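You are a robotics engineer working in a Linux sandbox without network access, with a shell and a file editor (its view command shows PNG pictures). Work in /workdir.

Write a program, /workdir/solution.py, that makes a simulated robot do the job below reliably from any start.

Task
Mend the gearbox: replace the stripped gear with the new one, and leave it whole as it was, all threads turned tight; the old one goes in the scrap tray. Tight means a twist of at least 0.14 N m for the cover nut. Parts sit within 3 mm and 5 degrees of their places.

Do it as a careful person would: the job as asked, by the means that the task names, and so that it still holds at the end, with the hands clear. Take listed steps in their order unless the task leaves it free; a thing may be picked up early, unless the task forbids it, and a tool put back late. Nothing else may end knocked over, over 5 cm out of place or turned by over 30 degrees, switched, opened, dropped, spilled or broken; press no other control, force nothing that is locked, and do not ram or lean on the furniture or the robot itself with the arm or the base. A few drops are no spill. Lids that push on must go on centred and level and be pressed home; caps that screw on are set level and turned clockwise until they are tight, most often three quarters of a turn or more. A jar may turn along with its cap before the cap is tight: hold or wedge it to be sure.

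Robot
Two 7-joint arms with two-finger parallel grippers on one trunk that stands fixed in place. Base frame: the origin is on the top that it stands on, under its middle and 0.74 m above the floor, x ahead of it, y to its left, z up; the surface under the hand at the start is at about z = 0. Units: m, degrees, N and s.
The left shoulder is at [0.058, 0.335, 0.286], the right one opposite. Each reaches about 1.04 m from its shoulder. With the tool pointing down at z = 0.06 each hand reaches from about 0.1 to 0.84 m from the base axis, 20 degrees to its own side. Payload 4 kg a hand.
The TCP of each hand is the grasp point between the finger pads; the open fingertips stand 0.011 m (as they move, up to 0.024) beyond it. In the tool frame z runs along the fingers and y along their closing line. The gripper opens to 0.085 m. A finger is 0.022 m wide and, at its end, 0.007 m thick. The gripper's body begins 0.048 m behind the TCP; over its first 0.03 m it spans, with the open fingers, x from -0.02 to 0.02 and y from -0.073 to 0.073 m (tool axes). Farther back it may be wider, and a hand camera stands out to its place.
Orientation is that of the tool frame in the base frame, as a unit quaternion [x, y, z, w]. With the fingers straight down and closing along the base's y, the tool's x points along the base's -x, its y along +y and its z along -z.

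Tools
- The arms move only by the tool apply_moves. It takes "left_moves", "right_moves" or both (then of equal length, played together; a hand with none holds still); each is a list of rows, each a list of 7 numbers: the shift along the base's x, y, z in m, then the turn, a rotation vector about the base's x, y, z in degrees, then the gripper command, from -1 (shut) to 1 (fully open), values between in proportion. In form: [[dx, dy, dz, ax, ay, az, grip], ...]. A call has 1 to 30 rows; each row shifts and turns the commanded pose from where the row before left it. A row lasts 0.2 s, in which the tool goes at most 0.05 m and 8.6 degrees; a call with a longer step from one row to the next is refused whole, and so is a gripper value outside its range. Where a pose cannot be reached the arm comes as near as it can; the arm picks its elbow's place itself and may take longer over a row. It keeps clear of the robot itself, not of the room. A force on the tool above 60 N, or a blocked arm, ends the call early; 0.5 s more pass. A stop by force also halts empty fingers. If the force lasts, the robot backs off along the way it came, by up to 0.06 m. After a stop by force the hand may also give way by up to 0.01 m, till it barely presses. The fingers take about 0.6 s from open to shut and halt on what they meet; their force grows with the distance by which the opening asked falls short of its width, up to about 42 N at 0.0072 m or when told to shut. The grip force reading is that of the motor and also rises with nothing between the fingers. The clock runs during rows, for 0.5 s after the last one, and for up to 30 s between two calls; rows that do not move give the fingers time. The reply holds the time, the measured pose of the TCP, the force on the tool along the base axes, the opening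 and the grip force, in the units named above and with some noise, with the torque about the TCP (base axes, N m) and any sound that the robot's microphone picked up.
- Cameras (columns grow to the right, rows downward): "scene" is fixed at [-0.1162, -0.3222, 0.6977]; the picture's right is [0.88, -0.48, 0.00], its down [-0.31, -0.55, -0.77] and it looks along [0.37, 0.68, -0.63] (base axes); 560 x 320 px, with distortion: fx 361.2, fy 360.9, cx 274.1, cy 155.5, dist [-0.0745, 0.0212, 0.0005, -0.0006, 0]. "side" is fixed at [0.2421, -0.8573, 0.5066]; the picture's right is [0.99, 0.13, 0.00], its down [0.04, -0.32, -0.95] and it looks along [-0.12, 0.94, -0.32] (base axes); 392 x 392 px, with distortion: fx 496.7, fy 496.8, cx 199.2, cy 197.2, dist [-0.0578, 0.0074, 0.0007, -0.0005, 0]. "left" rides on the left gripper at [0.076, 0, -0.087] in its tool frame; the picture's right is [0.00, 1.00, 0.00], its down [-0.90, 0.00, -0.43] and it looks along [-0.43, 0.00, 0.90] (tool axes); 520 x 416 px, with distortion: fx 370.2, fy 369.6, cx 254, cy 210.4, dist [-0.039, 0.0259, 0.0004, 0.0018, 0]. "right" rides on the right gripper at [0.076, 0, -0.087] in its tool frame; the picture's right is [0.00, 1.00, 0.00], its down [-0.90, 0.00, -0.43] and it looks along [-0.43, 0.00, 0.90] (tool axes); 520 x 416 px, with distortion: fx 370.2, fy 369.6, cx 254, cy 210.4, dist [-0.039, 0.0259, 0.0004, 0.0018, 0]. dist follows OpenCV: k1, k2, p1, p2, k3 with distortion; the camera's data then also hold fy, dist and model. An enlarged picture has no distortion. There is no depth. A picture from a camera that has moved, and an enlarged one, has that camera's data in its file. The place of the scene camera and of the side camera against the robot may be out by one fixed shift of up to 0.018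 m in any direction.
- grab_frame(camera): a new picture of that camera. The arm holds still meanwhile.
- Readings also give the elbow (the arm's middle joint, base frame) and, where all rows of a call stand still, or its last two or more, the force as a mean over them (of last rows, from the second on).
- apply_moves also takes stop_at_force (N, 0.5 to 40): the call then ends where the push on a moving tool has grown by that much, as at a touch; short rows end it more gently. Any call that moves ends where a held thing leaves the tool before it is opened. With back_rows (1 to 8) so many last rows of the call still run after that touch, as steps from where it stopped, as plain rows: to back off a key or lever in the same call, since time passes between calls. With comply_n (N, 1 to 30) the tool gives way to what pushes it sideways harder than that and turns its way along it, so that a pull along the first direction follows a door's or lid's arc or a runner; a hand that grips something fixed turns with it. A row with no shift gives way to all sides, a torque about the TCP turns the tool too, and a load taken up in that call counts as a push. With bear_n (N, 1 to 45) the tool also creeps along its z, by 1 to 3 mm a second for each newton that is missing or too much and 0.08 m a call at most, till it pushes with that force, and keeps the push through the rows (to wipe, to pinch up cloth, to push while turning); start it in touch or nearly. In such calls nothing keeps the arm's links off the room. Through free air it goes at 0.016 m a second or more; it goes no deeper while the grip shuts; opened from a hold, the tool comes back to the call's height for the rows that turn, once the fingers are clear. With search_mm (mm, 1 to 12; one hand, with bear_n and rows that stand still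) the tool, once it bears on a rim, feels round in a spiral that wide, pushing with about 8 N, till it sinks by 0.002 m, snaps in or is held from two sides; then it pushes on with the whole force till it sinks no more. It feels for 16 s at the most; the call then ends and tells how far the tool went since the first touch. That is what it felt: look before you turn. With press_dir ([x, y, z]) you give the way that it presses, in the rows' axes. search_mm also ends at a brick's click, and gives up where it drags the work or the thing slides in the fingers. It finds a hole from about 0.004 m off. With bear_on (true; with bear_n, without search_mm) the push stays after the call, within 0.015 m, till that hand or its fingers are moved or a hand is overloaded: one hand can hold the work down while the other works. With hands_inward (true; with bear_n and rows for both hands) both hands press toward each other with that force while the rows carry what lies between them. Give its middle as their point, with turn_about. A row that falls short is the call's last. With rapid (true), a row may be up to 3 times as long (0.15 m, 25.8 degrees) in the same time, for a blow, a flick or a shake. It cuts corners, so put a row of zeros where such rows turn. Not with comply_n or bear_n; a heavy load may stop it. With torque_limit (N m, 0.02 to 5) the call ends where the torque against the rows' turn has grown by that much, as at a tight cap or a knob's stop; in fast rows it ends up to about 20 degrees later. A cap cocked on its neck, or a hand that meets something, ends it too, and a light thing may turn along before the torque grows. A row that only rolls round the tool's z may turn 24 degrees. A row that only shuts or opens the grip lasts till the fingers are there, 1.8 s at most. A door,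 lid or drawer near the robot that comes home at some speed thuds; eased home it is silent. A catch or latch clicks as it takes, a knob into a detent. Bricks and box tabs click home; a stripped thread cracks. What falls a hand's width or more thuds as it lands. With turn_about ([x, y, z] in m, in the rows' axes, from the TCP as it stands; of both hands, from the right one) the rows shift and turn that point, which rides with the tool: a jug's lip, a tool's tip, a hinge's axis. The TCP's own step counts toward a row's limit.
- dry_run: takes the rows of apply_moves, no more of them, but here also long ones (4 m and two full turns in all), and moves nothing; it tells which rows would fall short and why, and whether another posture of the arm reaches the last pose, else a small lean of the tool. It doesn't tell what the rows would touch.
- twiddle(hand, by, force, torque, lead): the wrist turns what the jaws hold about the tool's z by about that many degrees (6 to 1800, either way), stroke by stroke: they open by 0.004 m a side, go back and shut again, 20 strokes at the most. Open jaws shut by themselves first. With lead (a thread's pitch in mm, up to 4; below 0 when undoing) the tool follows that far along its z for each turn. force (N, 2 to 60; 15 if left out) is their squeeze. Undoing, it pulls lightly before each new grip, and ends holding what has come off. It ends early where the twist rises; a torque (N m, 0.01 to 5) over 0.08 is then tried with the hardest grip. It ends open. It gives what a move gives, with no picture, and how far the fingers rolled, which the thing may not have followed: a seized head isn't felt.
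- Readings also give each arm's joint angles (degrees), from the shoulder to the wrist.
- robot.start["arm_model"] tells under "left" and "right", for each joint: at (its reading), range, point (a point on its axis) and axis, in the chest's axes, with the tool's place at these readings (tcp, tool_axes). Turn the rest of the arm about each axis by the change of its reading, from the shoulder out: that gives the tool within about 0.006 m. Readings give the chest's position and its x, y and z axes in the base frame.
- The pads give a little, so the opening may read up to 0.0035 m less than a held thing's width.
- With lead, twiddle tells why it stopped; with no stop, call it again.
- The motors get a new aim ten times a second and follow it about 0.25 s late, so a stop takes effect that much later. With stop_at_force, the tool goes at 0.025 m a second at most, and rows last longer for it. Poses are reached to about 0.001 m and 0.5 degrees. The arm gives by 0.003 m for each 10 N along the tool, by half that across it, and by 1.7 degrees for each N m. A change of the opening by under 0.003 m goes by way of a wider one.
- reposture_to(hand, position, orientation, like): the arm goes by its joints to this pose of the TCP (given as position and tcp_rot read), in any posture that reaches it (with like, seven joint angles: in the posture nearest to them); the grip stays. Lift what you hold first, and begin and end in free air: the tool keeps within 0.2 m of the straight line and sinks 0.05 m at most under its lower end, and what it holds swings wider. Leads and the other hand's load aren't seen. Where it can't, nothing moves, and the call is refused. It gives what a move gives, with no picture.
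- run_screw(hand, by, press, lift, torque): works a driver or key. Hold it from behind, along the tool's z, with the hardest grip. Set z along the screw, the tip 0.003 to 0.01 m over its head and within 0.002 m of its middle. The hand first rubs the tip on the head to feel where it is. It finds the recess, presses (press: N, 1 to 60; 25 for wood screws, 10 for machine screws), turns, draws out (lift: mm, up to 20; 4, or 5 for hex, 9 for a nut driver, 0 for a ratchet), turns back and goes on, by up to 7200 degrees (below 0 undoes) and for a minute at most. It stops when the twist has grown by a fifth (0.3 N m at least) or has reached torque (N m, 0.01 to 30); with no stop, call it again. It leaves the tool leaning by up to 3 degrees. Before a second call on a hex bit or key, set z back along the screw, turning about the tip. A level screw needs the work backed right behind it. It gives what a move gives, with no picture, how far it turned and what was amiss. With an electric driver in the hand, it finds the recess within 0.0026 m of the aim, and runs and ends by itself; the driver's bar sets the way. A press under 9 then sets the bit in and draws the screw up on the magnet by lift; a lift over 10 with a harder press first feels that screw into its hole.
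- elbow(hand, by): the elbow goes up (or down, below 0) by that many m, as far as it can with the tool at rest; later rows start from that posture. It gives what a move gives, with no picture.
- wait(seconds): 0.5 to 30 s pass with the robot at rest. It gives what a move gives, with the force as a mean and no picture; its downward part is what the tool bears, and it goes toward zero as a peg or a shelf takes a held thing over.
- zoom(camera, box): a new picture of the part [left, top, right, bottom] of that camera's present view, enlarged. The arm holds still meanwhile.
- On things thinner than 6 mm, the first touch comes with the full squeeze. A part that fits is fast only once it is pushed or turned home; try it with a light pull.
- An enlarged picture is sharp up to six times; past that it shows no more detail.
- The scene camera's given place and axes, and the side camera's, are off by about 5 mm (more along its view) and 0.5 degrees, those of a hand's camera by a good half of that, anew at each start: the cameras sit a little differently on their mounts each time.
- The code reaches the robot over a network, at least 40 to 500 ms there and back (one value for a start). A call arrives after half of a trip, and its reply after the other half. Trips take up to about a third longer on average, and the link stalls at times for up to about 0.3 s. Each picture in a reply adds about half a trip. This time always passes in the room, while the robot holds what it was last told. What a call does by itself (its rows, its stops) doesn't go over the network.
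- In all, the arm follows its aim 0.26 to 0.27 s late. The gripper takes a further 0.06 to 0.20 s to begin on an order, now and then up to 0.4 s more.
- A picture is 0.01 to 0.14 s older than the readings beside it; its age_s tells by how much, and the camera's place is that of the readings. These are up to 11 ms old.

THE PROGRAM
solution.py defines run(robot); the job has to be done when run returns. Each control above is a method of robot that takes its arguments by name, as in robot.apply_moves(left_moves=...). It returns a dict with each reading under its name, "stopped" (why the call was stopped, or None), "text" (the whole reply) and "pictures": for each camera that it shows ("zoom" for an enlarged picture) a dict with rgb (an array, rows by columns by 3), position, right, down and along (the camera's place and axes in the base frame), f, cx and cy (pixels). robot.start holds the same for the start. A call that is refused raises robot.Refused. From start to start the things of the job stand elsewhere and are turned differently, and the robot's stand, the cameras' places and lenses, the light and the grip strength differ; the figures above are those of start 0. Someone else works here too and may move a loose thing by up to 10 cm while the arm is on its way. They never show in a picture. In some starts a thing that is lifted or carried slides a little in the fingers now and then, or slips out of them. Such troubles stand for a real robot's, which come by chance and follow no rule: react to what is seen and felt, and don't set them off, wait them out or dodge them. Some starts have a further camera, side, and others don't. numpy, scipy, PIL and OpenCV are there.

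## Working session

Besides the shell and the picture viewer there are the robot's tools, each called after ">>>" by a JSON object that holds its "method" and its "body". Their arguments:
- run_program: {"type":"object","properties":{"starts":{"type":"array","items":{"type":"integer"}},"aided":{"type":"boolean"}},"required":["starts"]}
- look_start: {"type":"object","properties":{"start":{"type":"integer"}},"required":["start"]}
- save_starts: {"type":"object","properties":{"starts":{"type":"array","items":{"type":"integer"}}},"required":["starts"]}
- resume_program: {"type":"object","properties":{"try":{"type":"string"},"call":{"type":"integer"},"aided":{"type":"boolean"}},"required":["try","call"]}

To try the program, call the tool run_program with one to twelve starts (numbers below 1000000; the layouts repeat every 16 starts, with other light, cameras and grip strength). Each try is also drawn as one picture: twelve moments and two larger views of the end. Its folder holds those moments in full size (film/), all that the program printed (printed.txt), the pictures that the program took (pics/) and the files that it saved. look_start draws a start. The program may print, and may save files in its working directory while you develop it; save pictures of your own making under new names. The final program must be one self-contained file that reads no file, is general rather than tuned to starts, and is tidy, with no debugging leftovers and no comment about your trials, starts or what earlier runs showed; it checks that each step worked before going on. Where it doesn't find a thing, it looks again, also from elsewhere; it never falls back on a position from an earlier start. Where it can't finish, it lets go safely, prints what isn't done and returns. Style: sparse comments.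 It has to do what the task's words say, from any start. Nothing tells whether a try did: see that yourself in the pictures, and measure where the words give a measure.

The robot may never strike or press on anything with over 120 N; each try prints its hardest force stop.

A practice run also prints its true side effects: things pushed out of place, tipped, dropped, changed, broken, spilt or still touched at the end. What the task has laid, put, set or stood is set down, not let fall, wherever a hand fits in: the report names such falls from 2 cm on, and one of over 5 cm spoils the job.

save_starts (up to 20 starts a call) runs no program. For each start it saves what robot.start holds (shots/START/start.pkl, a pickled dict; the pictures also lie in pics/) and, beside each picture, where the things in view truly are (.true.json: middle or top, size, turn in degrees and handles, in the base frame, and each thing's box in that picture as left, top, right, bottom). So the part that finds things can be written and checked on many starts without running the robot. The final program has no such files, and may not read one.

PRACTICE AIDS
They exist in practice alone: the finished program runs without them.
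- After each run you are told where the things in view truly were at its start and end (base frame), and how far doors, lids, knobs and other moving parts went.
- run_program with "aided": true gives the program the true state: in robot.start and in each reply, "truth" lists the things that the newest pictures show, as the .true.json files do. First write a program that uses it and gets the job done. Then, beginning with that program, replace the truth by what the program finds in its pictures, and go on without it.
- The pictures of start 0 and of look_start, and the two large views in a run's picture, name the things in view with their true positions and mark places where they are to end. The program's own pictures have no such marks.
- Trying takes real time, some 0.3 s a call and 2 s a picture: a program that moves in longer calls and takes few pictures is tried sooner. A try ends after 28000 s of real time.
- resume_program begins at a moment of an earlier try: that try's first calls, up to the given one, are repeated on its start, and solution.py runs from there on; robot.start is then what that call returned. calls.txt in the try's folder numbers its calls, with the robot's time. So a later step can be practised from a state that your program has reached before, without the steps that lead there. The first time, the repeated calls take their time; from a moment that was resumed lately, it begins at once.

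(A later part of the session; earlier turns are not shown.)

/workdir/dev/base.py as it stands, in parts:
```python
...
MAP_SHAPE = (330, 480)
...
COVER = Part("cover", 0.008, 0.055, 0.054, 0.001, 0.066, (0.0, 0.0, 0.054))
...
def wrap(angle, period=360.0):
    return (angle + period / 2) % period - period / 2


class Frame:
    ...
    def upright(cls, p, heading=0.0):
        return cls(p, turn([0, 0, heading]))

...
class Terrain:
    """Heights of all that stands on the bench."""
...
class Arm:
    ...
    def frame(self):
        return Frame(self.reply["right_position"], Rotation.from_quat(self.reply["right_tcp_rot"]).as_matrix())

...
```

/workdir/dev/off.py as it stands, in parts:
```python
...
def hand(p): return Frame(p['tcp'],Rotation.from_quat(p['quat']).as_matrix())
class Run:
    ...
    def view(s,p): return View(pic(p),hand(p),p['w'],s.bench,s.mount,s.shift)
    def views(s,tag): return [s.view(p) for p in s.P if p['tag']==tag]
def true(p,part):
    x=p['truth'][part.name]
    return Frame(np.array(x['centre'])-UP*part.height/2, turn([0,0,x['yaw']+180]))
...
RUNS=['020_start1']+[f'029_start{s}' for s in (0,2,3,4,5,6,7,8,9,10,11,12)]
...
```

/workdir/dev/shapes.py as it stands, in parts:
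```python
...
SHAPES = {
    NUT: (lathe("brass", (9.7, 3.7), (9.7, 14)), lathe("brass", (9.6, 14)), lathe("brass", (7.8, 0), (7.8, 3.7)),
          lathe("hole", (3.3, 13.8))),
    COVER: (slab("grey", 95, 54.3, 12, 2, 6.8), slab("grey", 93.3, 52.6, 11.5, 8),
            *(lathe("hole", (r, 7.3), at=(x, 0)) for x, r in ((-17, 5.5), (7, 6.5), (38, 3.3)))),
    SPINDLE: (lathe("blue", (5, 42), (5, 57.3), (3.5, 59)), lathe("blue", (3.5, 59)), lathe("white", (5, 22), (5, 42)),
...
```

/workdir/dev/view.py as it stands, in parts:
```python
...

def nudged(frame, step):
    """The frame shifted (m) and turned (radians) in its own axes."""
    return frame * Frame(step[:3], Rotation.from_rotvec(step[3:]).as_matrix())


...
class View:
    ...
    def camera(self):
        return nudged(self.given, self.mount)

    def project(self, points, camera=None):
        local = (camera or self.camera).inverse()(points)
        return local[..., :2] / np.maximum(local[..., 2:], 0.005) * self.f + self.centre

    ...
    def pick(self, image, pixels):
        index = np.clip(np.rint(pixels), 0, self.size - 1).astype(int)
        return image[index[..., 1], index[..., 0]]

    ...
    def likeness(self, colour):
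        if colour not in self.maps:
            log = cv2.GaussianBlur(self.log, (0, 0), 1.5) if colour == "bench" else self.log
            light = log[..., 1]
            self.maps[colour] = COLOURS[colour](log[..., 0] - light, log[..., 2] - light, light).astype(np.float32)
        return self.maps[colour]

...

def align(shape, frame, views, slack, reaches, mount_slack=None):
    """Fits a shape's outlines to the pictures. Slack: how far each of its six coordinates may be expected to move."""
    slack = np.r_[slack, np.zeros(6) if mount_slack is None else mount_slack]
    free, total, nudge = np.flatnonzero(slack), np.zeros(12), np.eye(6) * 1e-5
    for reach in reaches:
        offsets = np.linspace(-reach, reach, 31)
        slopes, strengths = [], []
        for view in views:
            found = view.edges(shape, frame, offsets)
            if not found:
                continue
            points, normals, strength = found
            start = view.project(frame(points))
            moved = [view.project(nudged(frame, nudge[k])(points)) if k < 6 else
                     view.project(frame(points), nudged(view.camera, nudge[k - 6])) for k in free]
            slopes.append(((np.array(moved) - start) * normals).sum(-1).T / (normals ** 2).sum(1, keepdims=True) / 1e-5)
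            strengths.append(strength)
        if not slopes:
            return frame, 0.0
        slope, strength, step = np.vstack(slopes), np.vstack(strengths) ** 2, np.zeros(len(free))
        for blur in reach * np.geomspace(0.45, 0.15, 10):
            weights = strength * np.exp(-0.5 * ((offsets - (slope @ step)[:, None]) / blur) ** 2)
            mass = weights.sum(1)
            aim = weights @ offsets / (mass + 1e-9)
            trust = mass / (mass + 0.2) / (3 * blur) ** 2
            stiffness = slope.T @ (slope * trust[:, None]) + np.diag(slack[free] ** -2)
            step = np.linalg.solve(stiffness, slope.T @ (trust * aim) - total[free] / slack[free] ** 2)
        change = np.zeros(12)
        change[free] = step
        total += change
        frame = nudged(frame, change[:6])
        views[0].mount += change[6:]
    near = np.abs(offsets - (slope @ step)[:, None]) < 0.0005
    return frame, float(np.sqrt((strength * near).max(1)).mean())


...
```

```bash
cd /workdir; cat dev/sight_aided.py dev/trace.py dev/off.py dev/t1.py dev/t3.py dev/t5.py dev/pv.py dev/e22.py
```

```text
class Sight:
    def __init__(self, robot, arm):
        self.robot, self.arm = robot, arm
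    def pic(self, tag, point=None, half=0.04):
        TR.tag = tag
        if point is None: return self.robot.grab_frame(camera='right')
        v = (self.arm.frame.inverse()(point) - [0.076, 0, -0.087]) @ np.array([[0, 1, 0], [-0.903, 0, -0.4296], [-0.4296, 0, 0.903]]).T
        u0 = 254 + 370 * v[0] / v[2]; v0 = 210 + 370 * v[1] / v[2]; h = 370 * half / v[2]
        self.robot.zoom(camera='right', box=[int(b) for b in (max(0, u0 - h * 1.25), max(0, v0 - h), min(520, u0 + h * 1.25), min(416, v0 + h))])
    def true(self, part):
        x = TR.truth.get(part.name)
        if x is None: return None
        return Frame(np.array(x['centre']) - UP * part.height / 2, turn([0, 0, x['yaw'] + 180]) @ turn([x['tilt'], 0, 0]))
    def bench(self):
        T = Terrain(); L = TR.truth['gearbox leaflet']
        loc = (T.XY - L['centre'][:2]) @ turn([0, 0, L['yaw']])[:2, :2]
        T.height = np.where((abs(loc[..., 0]) < 0.215) & (abs(loc[..., 1]) < 0.1), np.minimum(0.27, (loc[..., 1] + 0.1) * 2.0), 0).astype(np.float32)
        for n, x in TR.truth.items():
            if n in ('gear block', 'cheek rest', 'former cheek'): T.add(T.inside(Frame.upright(x['centre'], x['yaw']), x['size'][:2]), 0.028)
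        T.add(T.XY[..., 0] < -0.04, 0.01); T.add(T.XY[..., 1] < -0.12, 0.01); T.add(T.XY[..., 1] > 0.45, 0.01)
        return T.height
    def tray(self):
        x = TR.truth['tray']; return Frame.upright([*x['centre'][:2], 0], x['yaw'])
    def look(self, part, guess):
        self.pic('wide ' + part.name); self.pic('look ' + part.name, guess([0, 0, part.height / 2]), 0.06 if part is COVER else 0.035)
        return self.true(part)
    def held(self, part, guess):
        self.pic('held ' + part.name, (self.arm.frame * guess)([0, 0, part.height / 2]), 0.06 if part is COVER else 0.03)
        t = self.true(part); h = self.arm.frame.inverse() * t
        if np.linalg.norm(h.p - guess.p) > 0.0015: note('SLID', part.name, 1000 * (h.p - guess.p), 'tilt', t.tilt); return Frame([h.p[0], 0, h.p[2]], guess.R)
        return guess


import pickle, time, traceback
NAMES = {'cover nut': 'nut', 'gear cover': 'cover', 'clutch spindle': 'spindle', 'stripped gear': 'stripped gear', 'new gear': 'new gear', 'scrap tray': 'tray'}
class Traced:
    def __init__(self, robot):
        self._r = robot; self.start = robot.start; self.Refused = robot.Refused; self.truth = {}; self.n = 0
        self.f = open('log.txt', 'w'); self.pf = open('pics.pkl', 'wb'); self.shown = {}; self.tag = ''; self.last = robot.start
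        self._upd(robot.start)
    def _upd(self, r):
        t = r.get('truth') or []
        for x in (t['things'] if isinstance(t, dict) else t):
            if 'centre' in x: self.truth[NAMES.get(x['name'], x['name'])] = x
    def note(self, *a):
        self.f.write('# ' + ' '.join(str(np.round(x, 4).tolist()) if isinstance(x, (np.ndarray, float)) else str(x) for x in a) + '\n'); self.f.flush()
    def __getattr__(self, name):
        fn = getattr(self._r, name)
        def call(**k):
            self.n += 1
            try: r = fn(**k)
            except self.Refused as e:
                self.f.write('%d %s REFUSED %s\n' % (self.n, name, str(e)[:200])); raise
            self._upd(r)
            if name == 'dry_run':
                self.f.write('%d dry %s\n' % (self.n, 'no' if 'fall short' in r['text'] else 'ok')); return r
            if name in ('grab_frame', 'zoom'):
                p = dict(r['pictures']['zoom' if name == 'zoom' else k['camera']]); p['png'] = cv2.imencode('.png', p.pop('rgb'))[1]
                p.update(n=self.n, tag=self.tag, cam=k['camera'], truth=dict(self.truth), tcp=self.last['right_position'], quat=self.last['right_tcp_rot'], w=self.last['right_grip_width'])
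                pickle.dump(p, self.pf); self.pf.flush(); self.f.write('%d pic %s\n' % (self.n, self.tag)); return r
            self.last = r
            R = Rotation.from_quat(r['right_tcp_rot']).as_matrix(); g = r['right_joint angles'][6] - 100
            ch = ''
            for n_, x in self.truth.items():
                v = (x['centre'], x['yaw'], x['tilt'])
                if self.shown.get(n_) != v:
                    self.shown[n_] = v; ch += ' %s%s y%.0f t%.0f' % (n_[:5], [round(c * 1000) for c in x['centre']], x['yaw'], x['tilt'])
            extra = ' | '.join(x for x in r['text'].split('\n') if x.strip() and not x.startswith(('left_', 'right_', 'chest', 'time_s', 'truth', 'right joints', 'left joints')))
            self.f.write('%d %s t%.1f [%.1f %.1f %.1f] y%.1f l%.1f F%s M%s w%.1f g%.0f %s%s %s\n' % (self.n, name[:3] + (str(len(k['right_moves'])) if 'right_moves' in k else ''), r['time_s'], *[c * 1000 for c in r['right_position']],
                g + wrap(math.degrees(math.atan2(-R[0, 1], R[1, 1])) - g), math.degrees(math.atan2(R[2, 0], -R[2, 2])), r['right_contact_force'], r['right_moment'], r['right_grip_width'] * 1000, r['right_grasp_force'],
                ','.join('%s=%s' % (a[:4], b) for a, b in k.items() if a not in ('right_moves', 'hand', 'position', 'orientation', 'like')), ch, extra[:260])); self.f.flush()
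            return r
        return call

_run = run
def run(robot):
    global TR
    TR = Traced(robot); t0 = time.time()
    try: _run(TR)
    except Exception:
        TR.note(traceback.format_exc()); print(traceback.format_exc()[-900:])
    print('sim %.0f s, real %.0f s, %d calls' % (TR.last['time_s'], time.time() - t0, TR.n))
def note(*a): TR.note(*a)
import sys, time, pickle; sys.path.insert(0,'/workdir/dev')
from pv import load, rgb, sheet
src=''.join(open('/workdir/dev/'+f).read() for f in ('base.py','shapes.py','view.py'))
exec(src)
def pic(p):
    q={k:p[k] for k in p if k not in('png','truth')}; q['rgb']=rgb(p); return q
def hand(p): return Frame(p['tcp'],Rotation.from_quat(p['quat']).as_matrix())
class Run:
    def __init__(s,name,cal=False):
        s.name=name; s.P=load(name); s.bench=bench_colour([pic(p) for p in s.P if p['tag']=='survey'][:3]); s.mount=np.zeros(6)
        Q=[p for p in s.P if p['tag'] in ('survey','box')]; s.shift=np.mean([p['position']-hand(p)([0.0763,0,-0.0864]) for p in Q],0)
        if cal: s.mount=pickle.load(open('/workdir/tmp/mounts.pkl','rb'))[name]
    def view(s,p): return View(pic(p),hand(p),p['w'],s.bench,s.mount,s.shift)
    def views(s,tag): return [s.view(p) for p in s.P if p['tag']==tag]
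def true(p,part):
    x=p['truth'][part.name]
    return Frame(np.array(x['centre'])-UP*part.height/2, turn([0,0,x['yaw']+180]))
def true_box(p):
    x=p['truth']['cover']; return Frame.upright([*x['centre'][:2],0],x['yaw']+180)
def draw(v,shape,frame,im=None,col=(0,255,0),k=1):
    if im is None:
        im=v.rgb.copy(); im[v.clear==0]//=2; im[v.clear==0]+=np.uint8([0,0,50])
        if k>1: im=cv2.resize(im,None,fx=k,fy=k,interpolation=cv2.INTER_CUBIC)
    for c,pts,n in v.outline(shape,frame):
        for u in v.project(frame(pts)): cv2.circle(im,(int(round((u[0]+.5)*k-.5)),int(round((u[1]+.5)*k-.5))),1,col,-1) if k>1 else im.__setitem__((int(round(u[1])),int(round(u[0]))),col)
    return im
RUNS=['020_start1']+[f'029_start{s}' for s in (0,2,3,4,5,6,7,8,9,10,11,12)]
np.set_printoptions(suppress=True,linewidth=200,precision=2)
exec(open('/workdir/dev/off.py').read())
ims=[];M={}
for name in RUNS:
    r=Run(name); V=r.views('box'); T=true_box(r.P[0]); t0=time.time()
    g=Frame.upright(T.p+[0.002,-0.002,0],T.heading+2)
    f,s=align(BOX_SHAPE,g,V,[.01,.01,0,0,0,.1],(0.008,0.005,0.003,0.002,0.0012),[.003,.003,.004,.006,.006,.006])
    print(name,len(V),(f.p-T.p)[:2]*1000,'%.2f'%(f.heading-T.heading),'score %.2f'%s,r.mount[:3]*1000,np.degrees(r.mount[3:]),'%.1fs'%(time.time()-t0))
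    M[name]=r.mount.copy()
    if name=='029_start3': ims+=[draw(v,BOX_SHAPE,f,k=2) for v in V[1:5]]
pickle.dump(M,open('/workdir/tmp/mounts.pkl','wb'))
sheet(ims,2,800)
exec(open('/workdir/dev/off.py').read())
r=Run(sys.argv[1],True); ims=[]
for p in r.P:
    if str(p['n']) in sys.argv[2:] or (p['tag'] in sys.argv[2:]):
        part=[q for q in SHAPES if p['tag'].endswith(' '+q.name)][0]; v=r.view(p); T=true(p,part)
        f,s=align(SHAPES[part],T,[v],[.002,.002,0,0,0,.03*(part is COVER)],(0.002,0.001))
        im=draw(v,SHAPES[part],f,k=2); c=v.project(f([0,0,part.height/2]))*2; h=int(2*v.f*(0.03 if part is not COVER else 0.055)/np.linalg.norm(v.camera.p-f.p)*(0.6 if part is NUT else 1))
        x0=max(0,int(c[0]-h*1.25)); y0=max(0,int(c[1]-h)); ims.append(im[y0:y0+2*h,x0:x0+int(2.5*h)]); print(p['n'],p['tag'],(f.p-T.p)*1000,'%.2f'%s)
sheet(ims,3,530)
exec(open('/workdir/dev/off.py').read())
grid=block((-0.08,0.42),(-0.25,0.58),(0,0),0.004)[::2]
for name in RUNS:
    r=Run(name); V=r.views('survey'); p=[q for q in r.P if q['tag']=='survey'][-1]; T=true_box(p); out=name[4:]
    x=p['truth']['tray']
    for nm,shape,Tp in (('box',BOX_SHAPE,T.p),('tray',TRAY_SHAPE,np.array(x['centre'])),('gear',SHAPES[NEW_GEAR],true(p,NEW_GEAR).p)):
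        t0=time.time(); res=[]
        for f,c in poses_by_colour(shape,V,grid+UP*shape[0].corners[:,2].mean(),8,True):
            f,s=align(shape,f,V,[.01,.01,0,0,0,.1],(0.008,0.005,0.003))
            res.append((np.linalg.norm((f.p-Tp)[:2])*1000,c,s))
        good=[q for q in res if q[0]<12]; bad=sorted([q for q in res if q[0]>=12],key=lambda q:-q[1]*q[2])
        out+=' | %s %s / %s %.1fs'%(nm,'e%.0f %.2f %.2f #%d'%(*good[0],res.index(good[0])) if good else 'NONE','%.2f %.2f'%bad[0][1:] if bad else '-',time.time()-t0)
    print(out)
import sys, pickle, glob, cv2, numpy as np
def load(run):
    out=[]
    with open(f'/workdir/runs/{run}/pics.pkl','rb') as f:
        while True:
            try: p=pickle.load(f)
            except Exception: break
            out.append(p)
    return out
def rgb(p): return cv2.imdecode(p['png'],cv2.IMREAD_COLOR)
def sheet(ims, cols, w, path='/workdir/tmp/a.png', labels=None):
    h=int(w*0.8); rows=(len(ims)+cols-1)//cols
    S=np.zeros((rows*h,cols*w,3),np.uint8)
    for i,im in enumerate(ims):
        if im.ndim==2: im=np.dstack([im]*3)
        s=min(w/im.shape[1],h/im.shape[0]); im=cv2.resize(im,None,fx=s,fy=s,interpolation=cv2.INTER_AREA)[:h,:w]
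        im=np.ascontiguousarray(im)
        if labels: cv2.putText(im,str(labels[i]),(3,13),0,0.42,(255,255,0),1)
        S[i//cols*h:i//cols*h+im.shape[0], i%cols*w:i%cols*w+im.shape[1]]=im
    cv2.imwrite(path,S[...,::-1])
if __name__=='__main__':
    cols,w=int(sys.argv[1]),int(sys.argv[2]); ims=[];lab=[]
    for d in sorted(glob.glob('/workdir/runs/'+sys.argv[3])):
        run=d.split('/')[-1]
        for p in load(run):
            if len(sys.argv)==4 or any(a==str(p['n']) or (not a.isdigit() and p['tag'].startswith(a)) for a in sys.argv[4:]):
                ims.append(rgb(p)); lab.append(f"{run[4:].replace('start','s')} {p['n']} {p['tag']}")
    sheet(ims,cols,w,labels=lab); print(len(ims))


def run(robot):
    j=Job(robot); a=j.arm; j.survey(); rng=np.random.default_rng(int(abs(robot.start['right_position'][1])*1e4))
    def drop(part):
        j.places[part]=j.sight.true(part)
        try: target=j.free_spot()
        except Trouble: target=Frame([0.2,0.02,0])
        goal=j.hold_pose(target.p+UP*rng.uniform(0.03,0.075),a.pose[3])
        poses=j.route(goal) or j.route(j.hold_pose(target.p+UP*0.08,-180))
        rows=a.rows_through(poses[:-1],0.03); a.set_opening(part.opening+0.01)
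        for r in rows[-2:]: r[6]=a.command
        a.play(rows[-30:]) if len(rows)<=30 else (a.play(rows[:30]),a.play(rows[30:]))
        j.load=None; a.follow([np.r_[a.pose[:2],0.14,a.pose[3:]]]); a.grip(0.085); a.reply=robot.wait(seconds=2)
        t=TR.truth[part.name]; j.places[part]=j.sight.true(part); c=np.array(t['centre'])
        print(part.name[:5],[round(x*1000) for x in c],'tilt',t['tilt'],end='; ')
        n=0
        for yaw,lean in ((-270,0),(-180,0),(-90,0),(-225,-25),(-135,0)):
            poses=j.route(np.r_[c[:2]+(attitude(yaw,lean)[:2,2]*-0.09),0.115,yaw,lean])
            if poses and n<4: n+=1; a.follow(poses); j.sight.pic('near '+part.name,np.array(TR.truth[part.name]['centre']),0.075 if part is COVER else 0.05)
    j.undo_nut(); j.draw(0.004); drop(NUT)
    j.pick(COVER); j.draw(0.038); drop(COVER)
    j.pick(SPINDLE); j.draw(0.035); drop(SPINDLE)
    j.pick(OLD_GEAR); j.draw(0.036); drop(OLD_GEAR)
    j.pick(NEW_GEAR); j.draw(0.012); drop(NEW_GEAR)
    for pose in ([0.22, 0.02, 0.28, -180, 8], [0.22, 0.24, 0.28, -180, 8], [0.2, 0.12, 0.28, -255, 8], [0.16, 0.12, 0.28, -110, 8]):
        a.follow([np.r_[a.pose[:2],0.28,a.pose[3:]],pose]); j.sight.pic('after')
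```

View /workdir/start0/pics/000_scene.png

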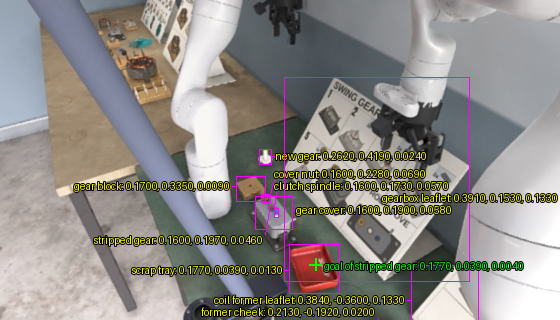

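```bash
cd /workdir; python3 dev/pv.py 4 400 '029_start[0-5]' survey; grep -c . runs/029_start*/log.txt; python3 dev/t1.py
```

```text
15
runs/029_start0/log.txt:471
runs/029_start10/log.txt:423
runs/029_start11/log.txt:402
runs/029_start12/log.txt:491
runs/029_start2/log.txt:192
runs/029_start3/log.txt:409
runs/029_start4/log.txt:391
runs/029_start5/log.txt:108
runs/029_start6/log.txt:364
runs/029_start7/log.txt:405
runs/029_start8/log.txt:111
runs/029_start9/log.txt:391
020_start1 4 [0.5  0.02] 0.36 score 0.64 [-1.86  0.62  1.61] [ 0.33  0.28 -0.02] 0.6s
029_start0 5 [-0.28 -0.24] -0.28 score 0.64 [-2.01  0.79 -1.14] [ 0.31 -0.1  -0.07] 1.1s
029_start2 5 [-0.21 -0.22] -0.20 score 0.64 [3.13 2.51 2.4 ] [0.16 0.11 0.06] 1.2s
029_start3 5 [-0.18 -0.41] -0.37 score 0.67 [-0.82  0.99 -1.91] [0.31 0.21 0.18] 0.9s
029_start4 5 [-0.18 -0.03] -0.13 score 0.65 [0.34 0.56 2.7 ] [ 0.13 -0.02  0.15] 0.9s
029_start5 5 [-0.27 -0.18] 0.10 score 0.68 [1.43 4.94 6.1 ] [-0.07 -0.06  0.07] 0.8s
029_start6 5 [-0.24 -0.09] -0.22 score 0.64 [-0.47 -0.75  8.26] [ 0.21 -0.06  0.36] 0.9s
029_start7 5 [-0.11 -0.81] 0.01 score 0.66 [-1.33 -2.86 -4.43] [0.11 0.44 0.23] 1.1s
029_start8 5 [ 0.03 -0.13] 0.08 score 0.65 [-0.88 -1.27  1.07] [0.04 0.12 0.24] 1.1s
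029_start9 5 [0.06 0.02] -0.13 score 0.64 [-0.44  0.79 -2.93] [-0.12 -0.04 -0.08] 0.9s
029_start10 5 [-0.19  0.01] -0.28 score 0.68 [1.48 1.38 4.81] [0.06 0.11 0.4 ] 0.9s
029_start11 5 [ 0.08 -0.25] -0.16 score 0.66 [-0.03  0.79  8.03] [-0.1  -0.04  0.24] 1.0s
029_start12 5 [ 0.06 -0.24] 0.10 score 0.64 [-2.67 -1.82  4.97] [ 0.12 -0.19 -0.16] 0.8s
```

```bash
cd /workdir; python3 dev/pv.py 3 520 '029_start[0357]' survey
```

```text
12
```

View /workdir/tmp/a.png

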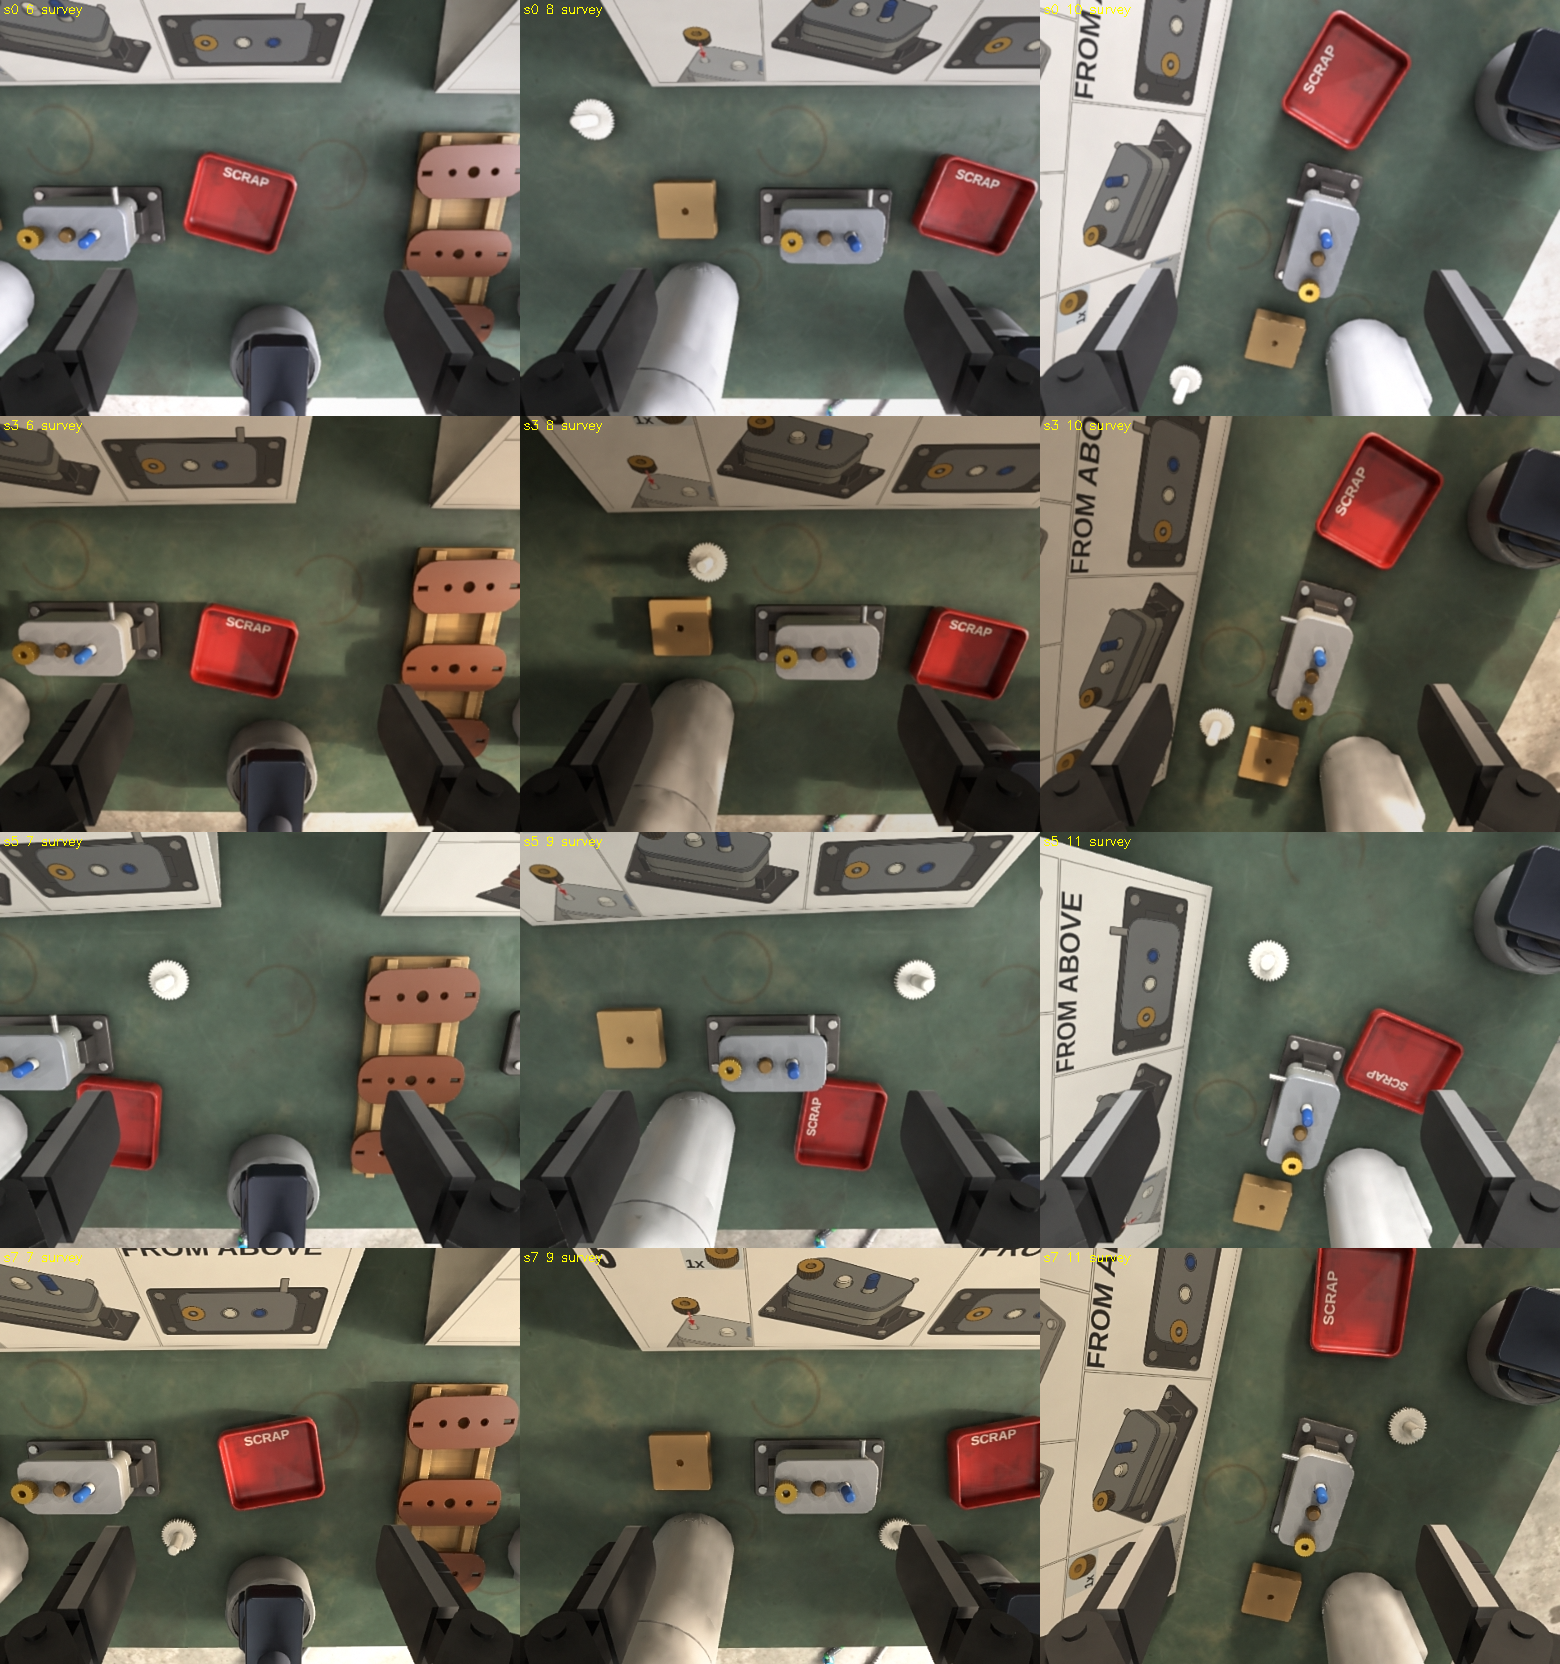

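```bash
cd /workdir; grep -h "SLID\|LOST\|MOVED" runs/02[0-9]_*/log.txt runs/030_*/log.txt | cut -c1-120 | awk '!s[$0]++' | head -50
cat > dev/t6.py <<'E'
exec(open('/workdir/dev/off.py').read())
ims=[]
for name in RUNS:
    r=Run(name); V=r.views('survey')
    Q=[p for p in r.P if p['tag'] in ('survey','box')]
    A=np.vstack([np.hstack([hand(p).R,np.eye(3)[:,:2]]) for p in Q]); b=np.hstack([p['position']-hand(p).p for p in Q])
    x=np.linalg.lstsq(A,b,rcond=None)[0]; print(name,x*1000,np.std(A@x-b)*1000,V[0].size,V[0].f,V[0].centre)
    cells=np.dstack([Terrain.XY,np.zeros(MAP_SHAPE)])
    free=np.max([v.pick(v.likeness('bench')*v.clear,v.project(cells)) for v in V],0)
    ims.append(np.uint8(free[::-1,::-1]*255)[60:310])
S=np.vstack([np.hstack(ims[i:i+3]) for i in (0,3,6,9)]); cv2.imwrite('/workdir/tmp/a.png',S)
E
python3 dev/t6.py
```

```text
# SLID spindle [-0.5068, 0.4, 2.2009] tilt 0.0
# SLID stripped gear [0.0631, 0.3404, 2.401] tilt 0.0
# LOST cover [0.16, 0.19, 0.054] 0.0
# SLID nut [-0.542, 0.0471, 7.0981] tilt 0.0
# SLID nut [1.2853, -0.3464, 0.8992] tilt 0.0
020_start1 [ 76.22  -0.51 -86.4   -0.99  -2.01] 0.3629453903171623 [520 416] 370.2 [254.  210.4]
029_start0 [ 76.18   0.07 -86.46   1.9    0.71] 0.16645375506813317 [520 416] 370.2 [254.  210.4]
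029_start2 [ 76.39   0.01 -86.28  -1.42  -0.21] 0.25571232207188616 [520 416] 370.2 [254.  210.4]
029_start3 [ 76.07  -0.07 -86.37   1.86  -0.07] 0.2622546838527622 [520 416] 370.2 [254.  210.4]
029_start4 [ 76.19  -0.03 -86.62  -0.68  -1.12] 0.3160019031410135 [520 416] 370.2 [254.  210.4]
029_start5 [ 76.7    0.02 -86.52   1.11   0.96] 0.22772173971817233 [520 416] 370.2 [254.  210.4]
029_start6 [ 76.22   0.1  -86.54   0.55  -1.33] 0.18251558439671942 [520 416] 370.2 [254.  210.4]
029_start7 [ 76.14  -0.1  -86.3   -1.52   1.41] 0.42922168125773585 [520 416] 370.2 [254.  210.4]
029_start8 [ 76.29  -0.01 -86.48   1.36   1.  ] 0.26045085385105504 [520 416] 370.2 [254.  210.4]
029_start9 [ 76.33   0.   -86.43  -1.14  -1.67] 0.19626246811559475 [520 416] 370.2 [254.  210.4]
029_start10 [ 76.08  -0.04 -86.48  -1.09  -0.55] 0.30177391968469186 [520 416] 370.2 [254.  210.4]
029_start11 [ 76.2    0.01 -86.42  -1.76  -0.13] 0.3184327697736182 [520 416] 370.2 [254.  210.4]
029_start12 [ 76.25  -0.02 -86.38  -1.56  -0.96] 0.33248613975712404 [520 416] 370.2 [254.  210.4]
```

View /workdir/tmp/a.png

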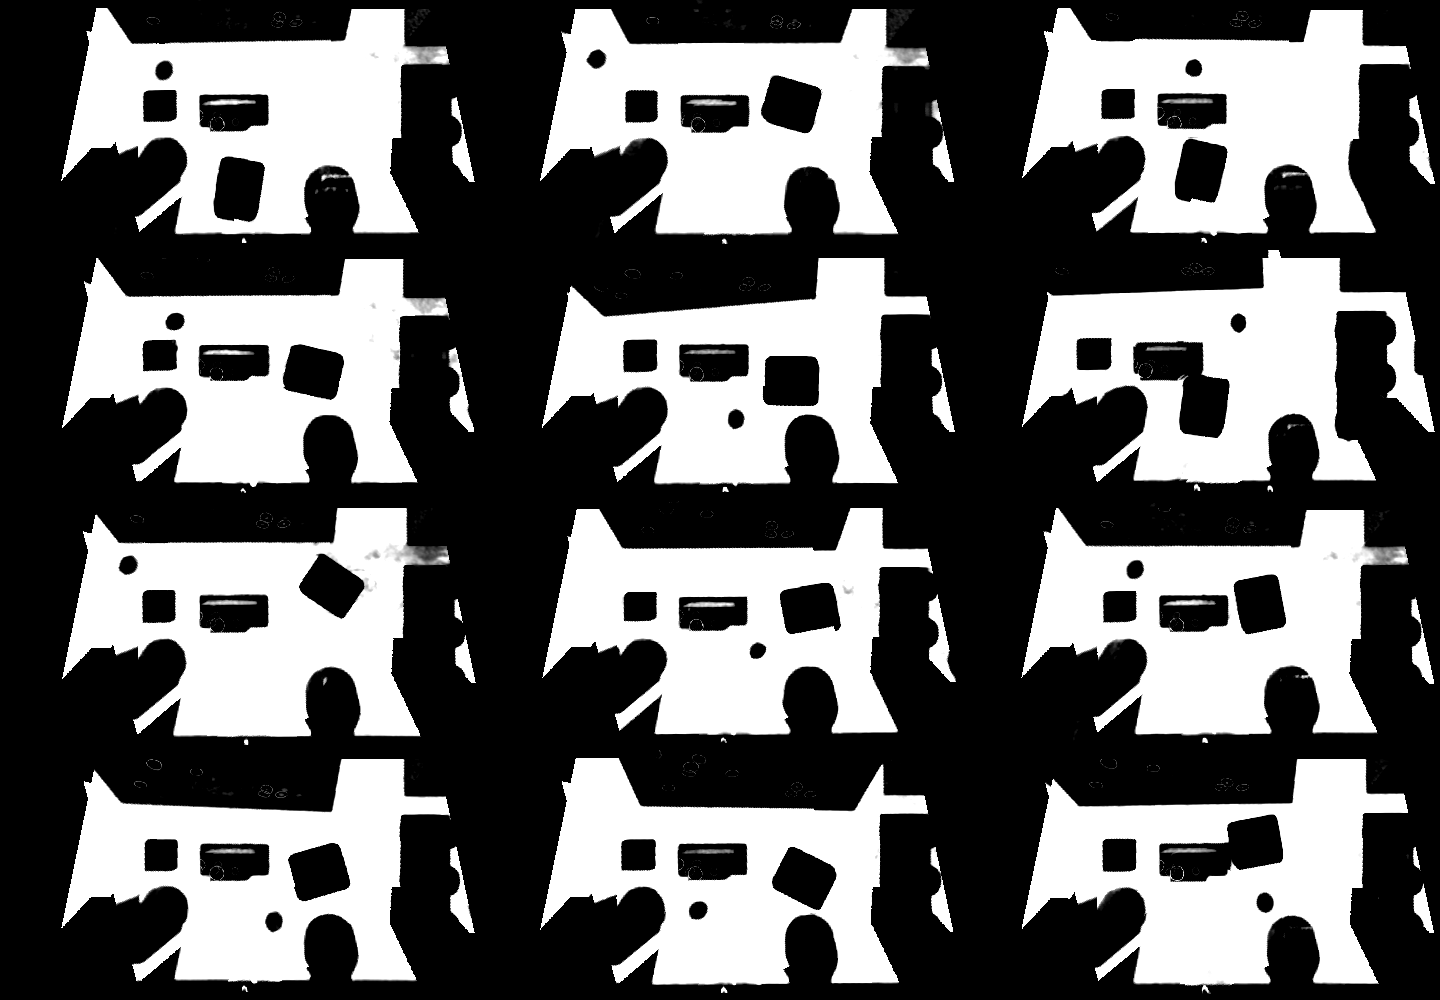

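```bash
cd /workdir; python3 - <<'E'
s=open('dev/view.py').read()
s=s.replace('''def nudged(frame, step):
    """The frame shifted (m) and turned (radians) in its own axes."""
    return frame * Frame(step[:3], Rotation.from_rotvec(step[3:]).as_matrix())
''','''def nudged(frame, step, axes):
    """The frame shifted (m) along the given axes and turned (radians) about them."""
    return Frame(frame.p + axes @ step[:3], Rotation.from_rotvec(axes @ step[3:]).as_matrix() @ frame.R)
''')
s=s.replace("return nudged(self.given, self.mount)","return nudged(self.given, self.mount, self.given.R)")
s=s.replace("def align(shape, frame, views, slack, reaches, mount_slack=None):","def align(shape, frame, views, slack, reaches, mount_slack=None, axes=np.eye(3)):")
s=s.replace("nudged(frame, nudge[k])(points)","nudged(frame, nudge[k], axes)(points)").replace("nudged(view.camera, nudge[k - 6])","nudged(view.camera, nudge[k - 6], view.given.R)").replace("frame = nudged(frame, change[:6])","frame = nudged(frame, change[:6], axes)")
open('dev/view.py','w').write(s)
E
cat > dev/t7.py <<'E'
exec(open('/workdir/dev/off.py').read())
from collections import defaultdict
rng=np.random.default_rng(0); res=defaultdict(list)
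for name in RUNS:
    r=Run(name,True); cnt=defaultdict(int)
    for p in r.P:
        if p['tag'].startswith('look'):
            part=[q for q in SHAPES if p['tag'].endswith(' '+q.name)][0]; v=r.view(p); T=true(p,part)
            if p['truth'][part.name]['tilt']>5: continue
            g=Frame.upright(T.p+np.r_[rng.normal(0,0.002,2),0],T.heading+rng.normal(0,2))
            f,s=align(SHAPES[part],g,[v],[.005,.005,0,0,0,.1*(part is COVER)],(0.007,0.004,0.002,0.0012))
            d=hand(p).R.T@(f.p-T.p)*1000
            g2=Frame.upright(T.p+np.r_[0.025*np.array([np.cos(p['n']),np.sin(p['n'])]),0],T.heading)
            f2,s2=align(SHAPES[part],g2,[v],[.005,.005,0,0,0,.1*(part is COVER)],(0.007,0.004,0.002,0.0012))
            key=(part.name,'box' if T.p[2]>0.015 else 'bench')
            res[key].append([d[0],d[1],wrap(f.heading-T.heading,180)*(part is COVER),s,s2])
            if np.hypot(*d[:2])>1.5: print(name,p['n'],key,d,'%.2f'%s)
for k,v in res.items():
    v=np.array(v); print(k,len(v),'mean',v.mean(0),'sd',v.std(0)[:3],'smin %.2f false max %.2f'%(v[:,3].min(),v[:,4].max()))
E
python3 dev/t7.py
```

```text
029_start3 225 ('cover', 'bench') [1.5  0.74 0.  ] 0.72
029_start7 205 ('spindle', 'box') [ 1.4   0.69 -0.  ] 0.68
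029_start9 200 ('spindle', 'box') [-2.63  8.15  0.01] 0.26
('nut', 'bench') 22 mean [-0.02  0.04  0.    0.83  0.12] sd [0.36 0.26 0.  ] smin 0.82 false max 0.19
('cover', 'box') 21 mean [ 0.03 -0.19  0.    0.6   0.24] sd [0.32 0.27 0.28] smin 0.52 false max 0.49
('cover', 'bench') 21 mean [ 0.21 -0.13 -0.21  0.7   0.22] sd [0.6  0.34 0.31] smin 0.62 false max 0.55
('spindle', 'box') 21 mean [0.08 0.43 0.   0.61 0.27] sd [0.79 1.76 0.  ] smin 0.26 false max 0.32
('spindle', 'bench') 21 mean [0.26 0.03 0.   0.68 0.21] sd [0.46 0.34 0.  ] smin 0.62 false max 0.24
('stripped gear', 'box') 11 mean [ 0.13 -0.08  0.    0.65  0.21] sd [0.24 0.38 0.  ] smin 0.60 false max 0.30
('stripped gear', 'bench') 11 mean [-0.01  0.19  0.    0.68  0.28] sd [0.24 0.27 0.  ] smin 0.61 false max 0.34
('new gear', 'bench') 10 mean [-0.22  0.02  0.    0.63  0.15] sd [0.51 0.34 0.  ] smin 0.56 false max 0.21
('new gear', 'box') 10 mean [-0.64  0.1   0.    0.5   0.2 ] sd [0.41 0.21 0.  ] smin 0.33 false max 0.26
```

```bash
cd /workdir; cat > dev/t8.py <<'E'
exec(open('/workdir/dev/off.py').read())
from collections import defaultdict
rng=np.random.default_rng(0); res=defaultdict(list)
for name in RUNS:
    r=Run(name,True)
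    for p in r.P:
        if p['tag'].startswith('held'):
            part=[q for q in SHAPES if p['tag'].endswith(' '+q.name)][0]; v=r.view(p); T=true(p,part); H=hand(p)
            if p['truth'][part.name]['tilt']>5: continue
            g=nudged(T,np.r_[rng.normal(0,0.0004),0,-rng.choice([0,0,0.002,0.004]),0,0,0],H.R)
            c=[align(SHAPES[part],nudged(g,np.r_[0,0,dz,0,0,0],H.R),[v],[.0003,.0003,.005,0,.01,.02*(part is COVER)],(0.003,0.002,0.0012),axes=H.R) for dz in (0,0.006)]
            f,s=max(c,key=lambda q:q[1])
            d=H.R.T@(f.p-T.p)*1000
            res[part.name].append([*d,f.tilt,s])
            if np.linalg.norm(d)>1.8: print(name,p['n'],part.name,d,'%.2f'%s,'tilt %.1f'%f.tilt,p['truth'][part.name]['tilt'])
for k,v in res.items():
    v=np.array(v); print(k,len(v),'mean',v.mean(0),'sd',v.std(0),'smin %.2f'%(v[:,4].min()))
E
python3 dev/t8.py; python3 dev/t3.py 029_start9 200 'held spindle' 'held cover' | head -3
```

```text
029_start3 149 stripped gear [-1.08  0.4   2.15] 0.64 tilt 0.0 0
029_start3 203 spindle [-0.41  0.06  2.18] 0.57 tilt 0.2 0
029_start3 267 nut [-0.53 -0.04  2.61] 0.75 tilt 0.2 0
029_start7 143 stripped gear [-1.    0.14  1.89] 0.64 tilt 0.0 0
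029_start7 193 spindle [-0.64 -0.09  3.1 ] 0.62 tilt 0.1 0
029_start8 77 nut [-0.59  0.29  2.62] 0.81 tilt 0.1 0
029_start9 69 nut [-0.98 -0.09  1.65] 0.81 tilt 0.1 0
029_start9 239 nut [-0.15 -0.13  1.98] 0.81 tilt 0.0 0
029_start10 157 stripped gear [0.32 0.22 1.97] 0.61 tilt 0.1 0
029_start12 129 spindle [-0.44 -0.14  1.92] 0.68 tilt 0.2 0
029_start12 156 stripped gear [-1.27 -0.15  2.24] 0.63 tilt 0.1 1
029_start12 263 spindle [ 0.06 -0.04  2.42] 0.68 tilt 0.2 1
nut 43 mean [-0.1  -0.    0.5   0.07  0.8 ] sd [0.41 0.2  0.84 0.05 0.02] smin 0.73
cover 42 mean [-0.06 -0.07  1.    0.17  0.61] sd [0.33 0.32 0.34 0.13 0.07] smin 0.49
spindle 42 mean [ 0.17 -0.01  0.74  0.17  0.64] sd [0.43 0.16 0.88 0.07 0.05] smin 0.54
stripped gear 22 mean [-0.16  0.2   0.62  0.12  0.6 ] sd [0.51 0.24 0.89 0.08 0.1 ] smin 0.41
new gear 20 mean [ 0.18  0.07 -0.15  0.19  0.59] sd [0.51 0.23 0.46 0.08 0.08] smin 0.44
85 held cover [0.38 0.24 0.  ] 0.54
90 held cover [1.17 0.22 0.  ] 0.62
109 held spindle [ 0.7  -1.01  0.  ] 0.66
```

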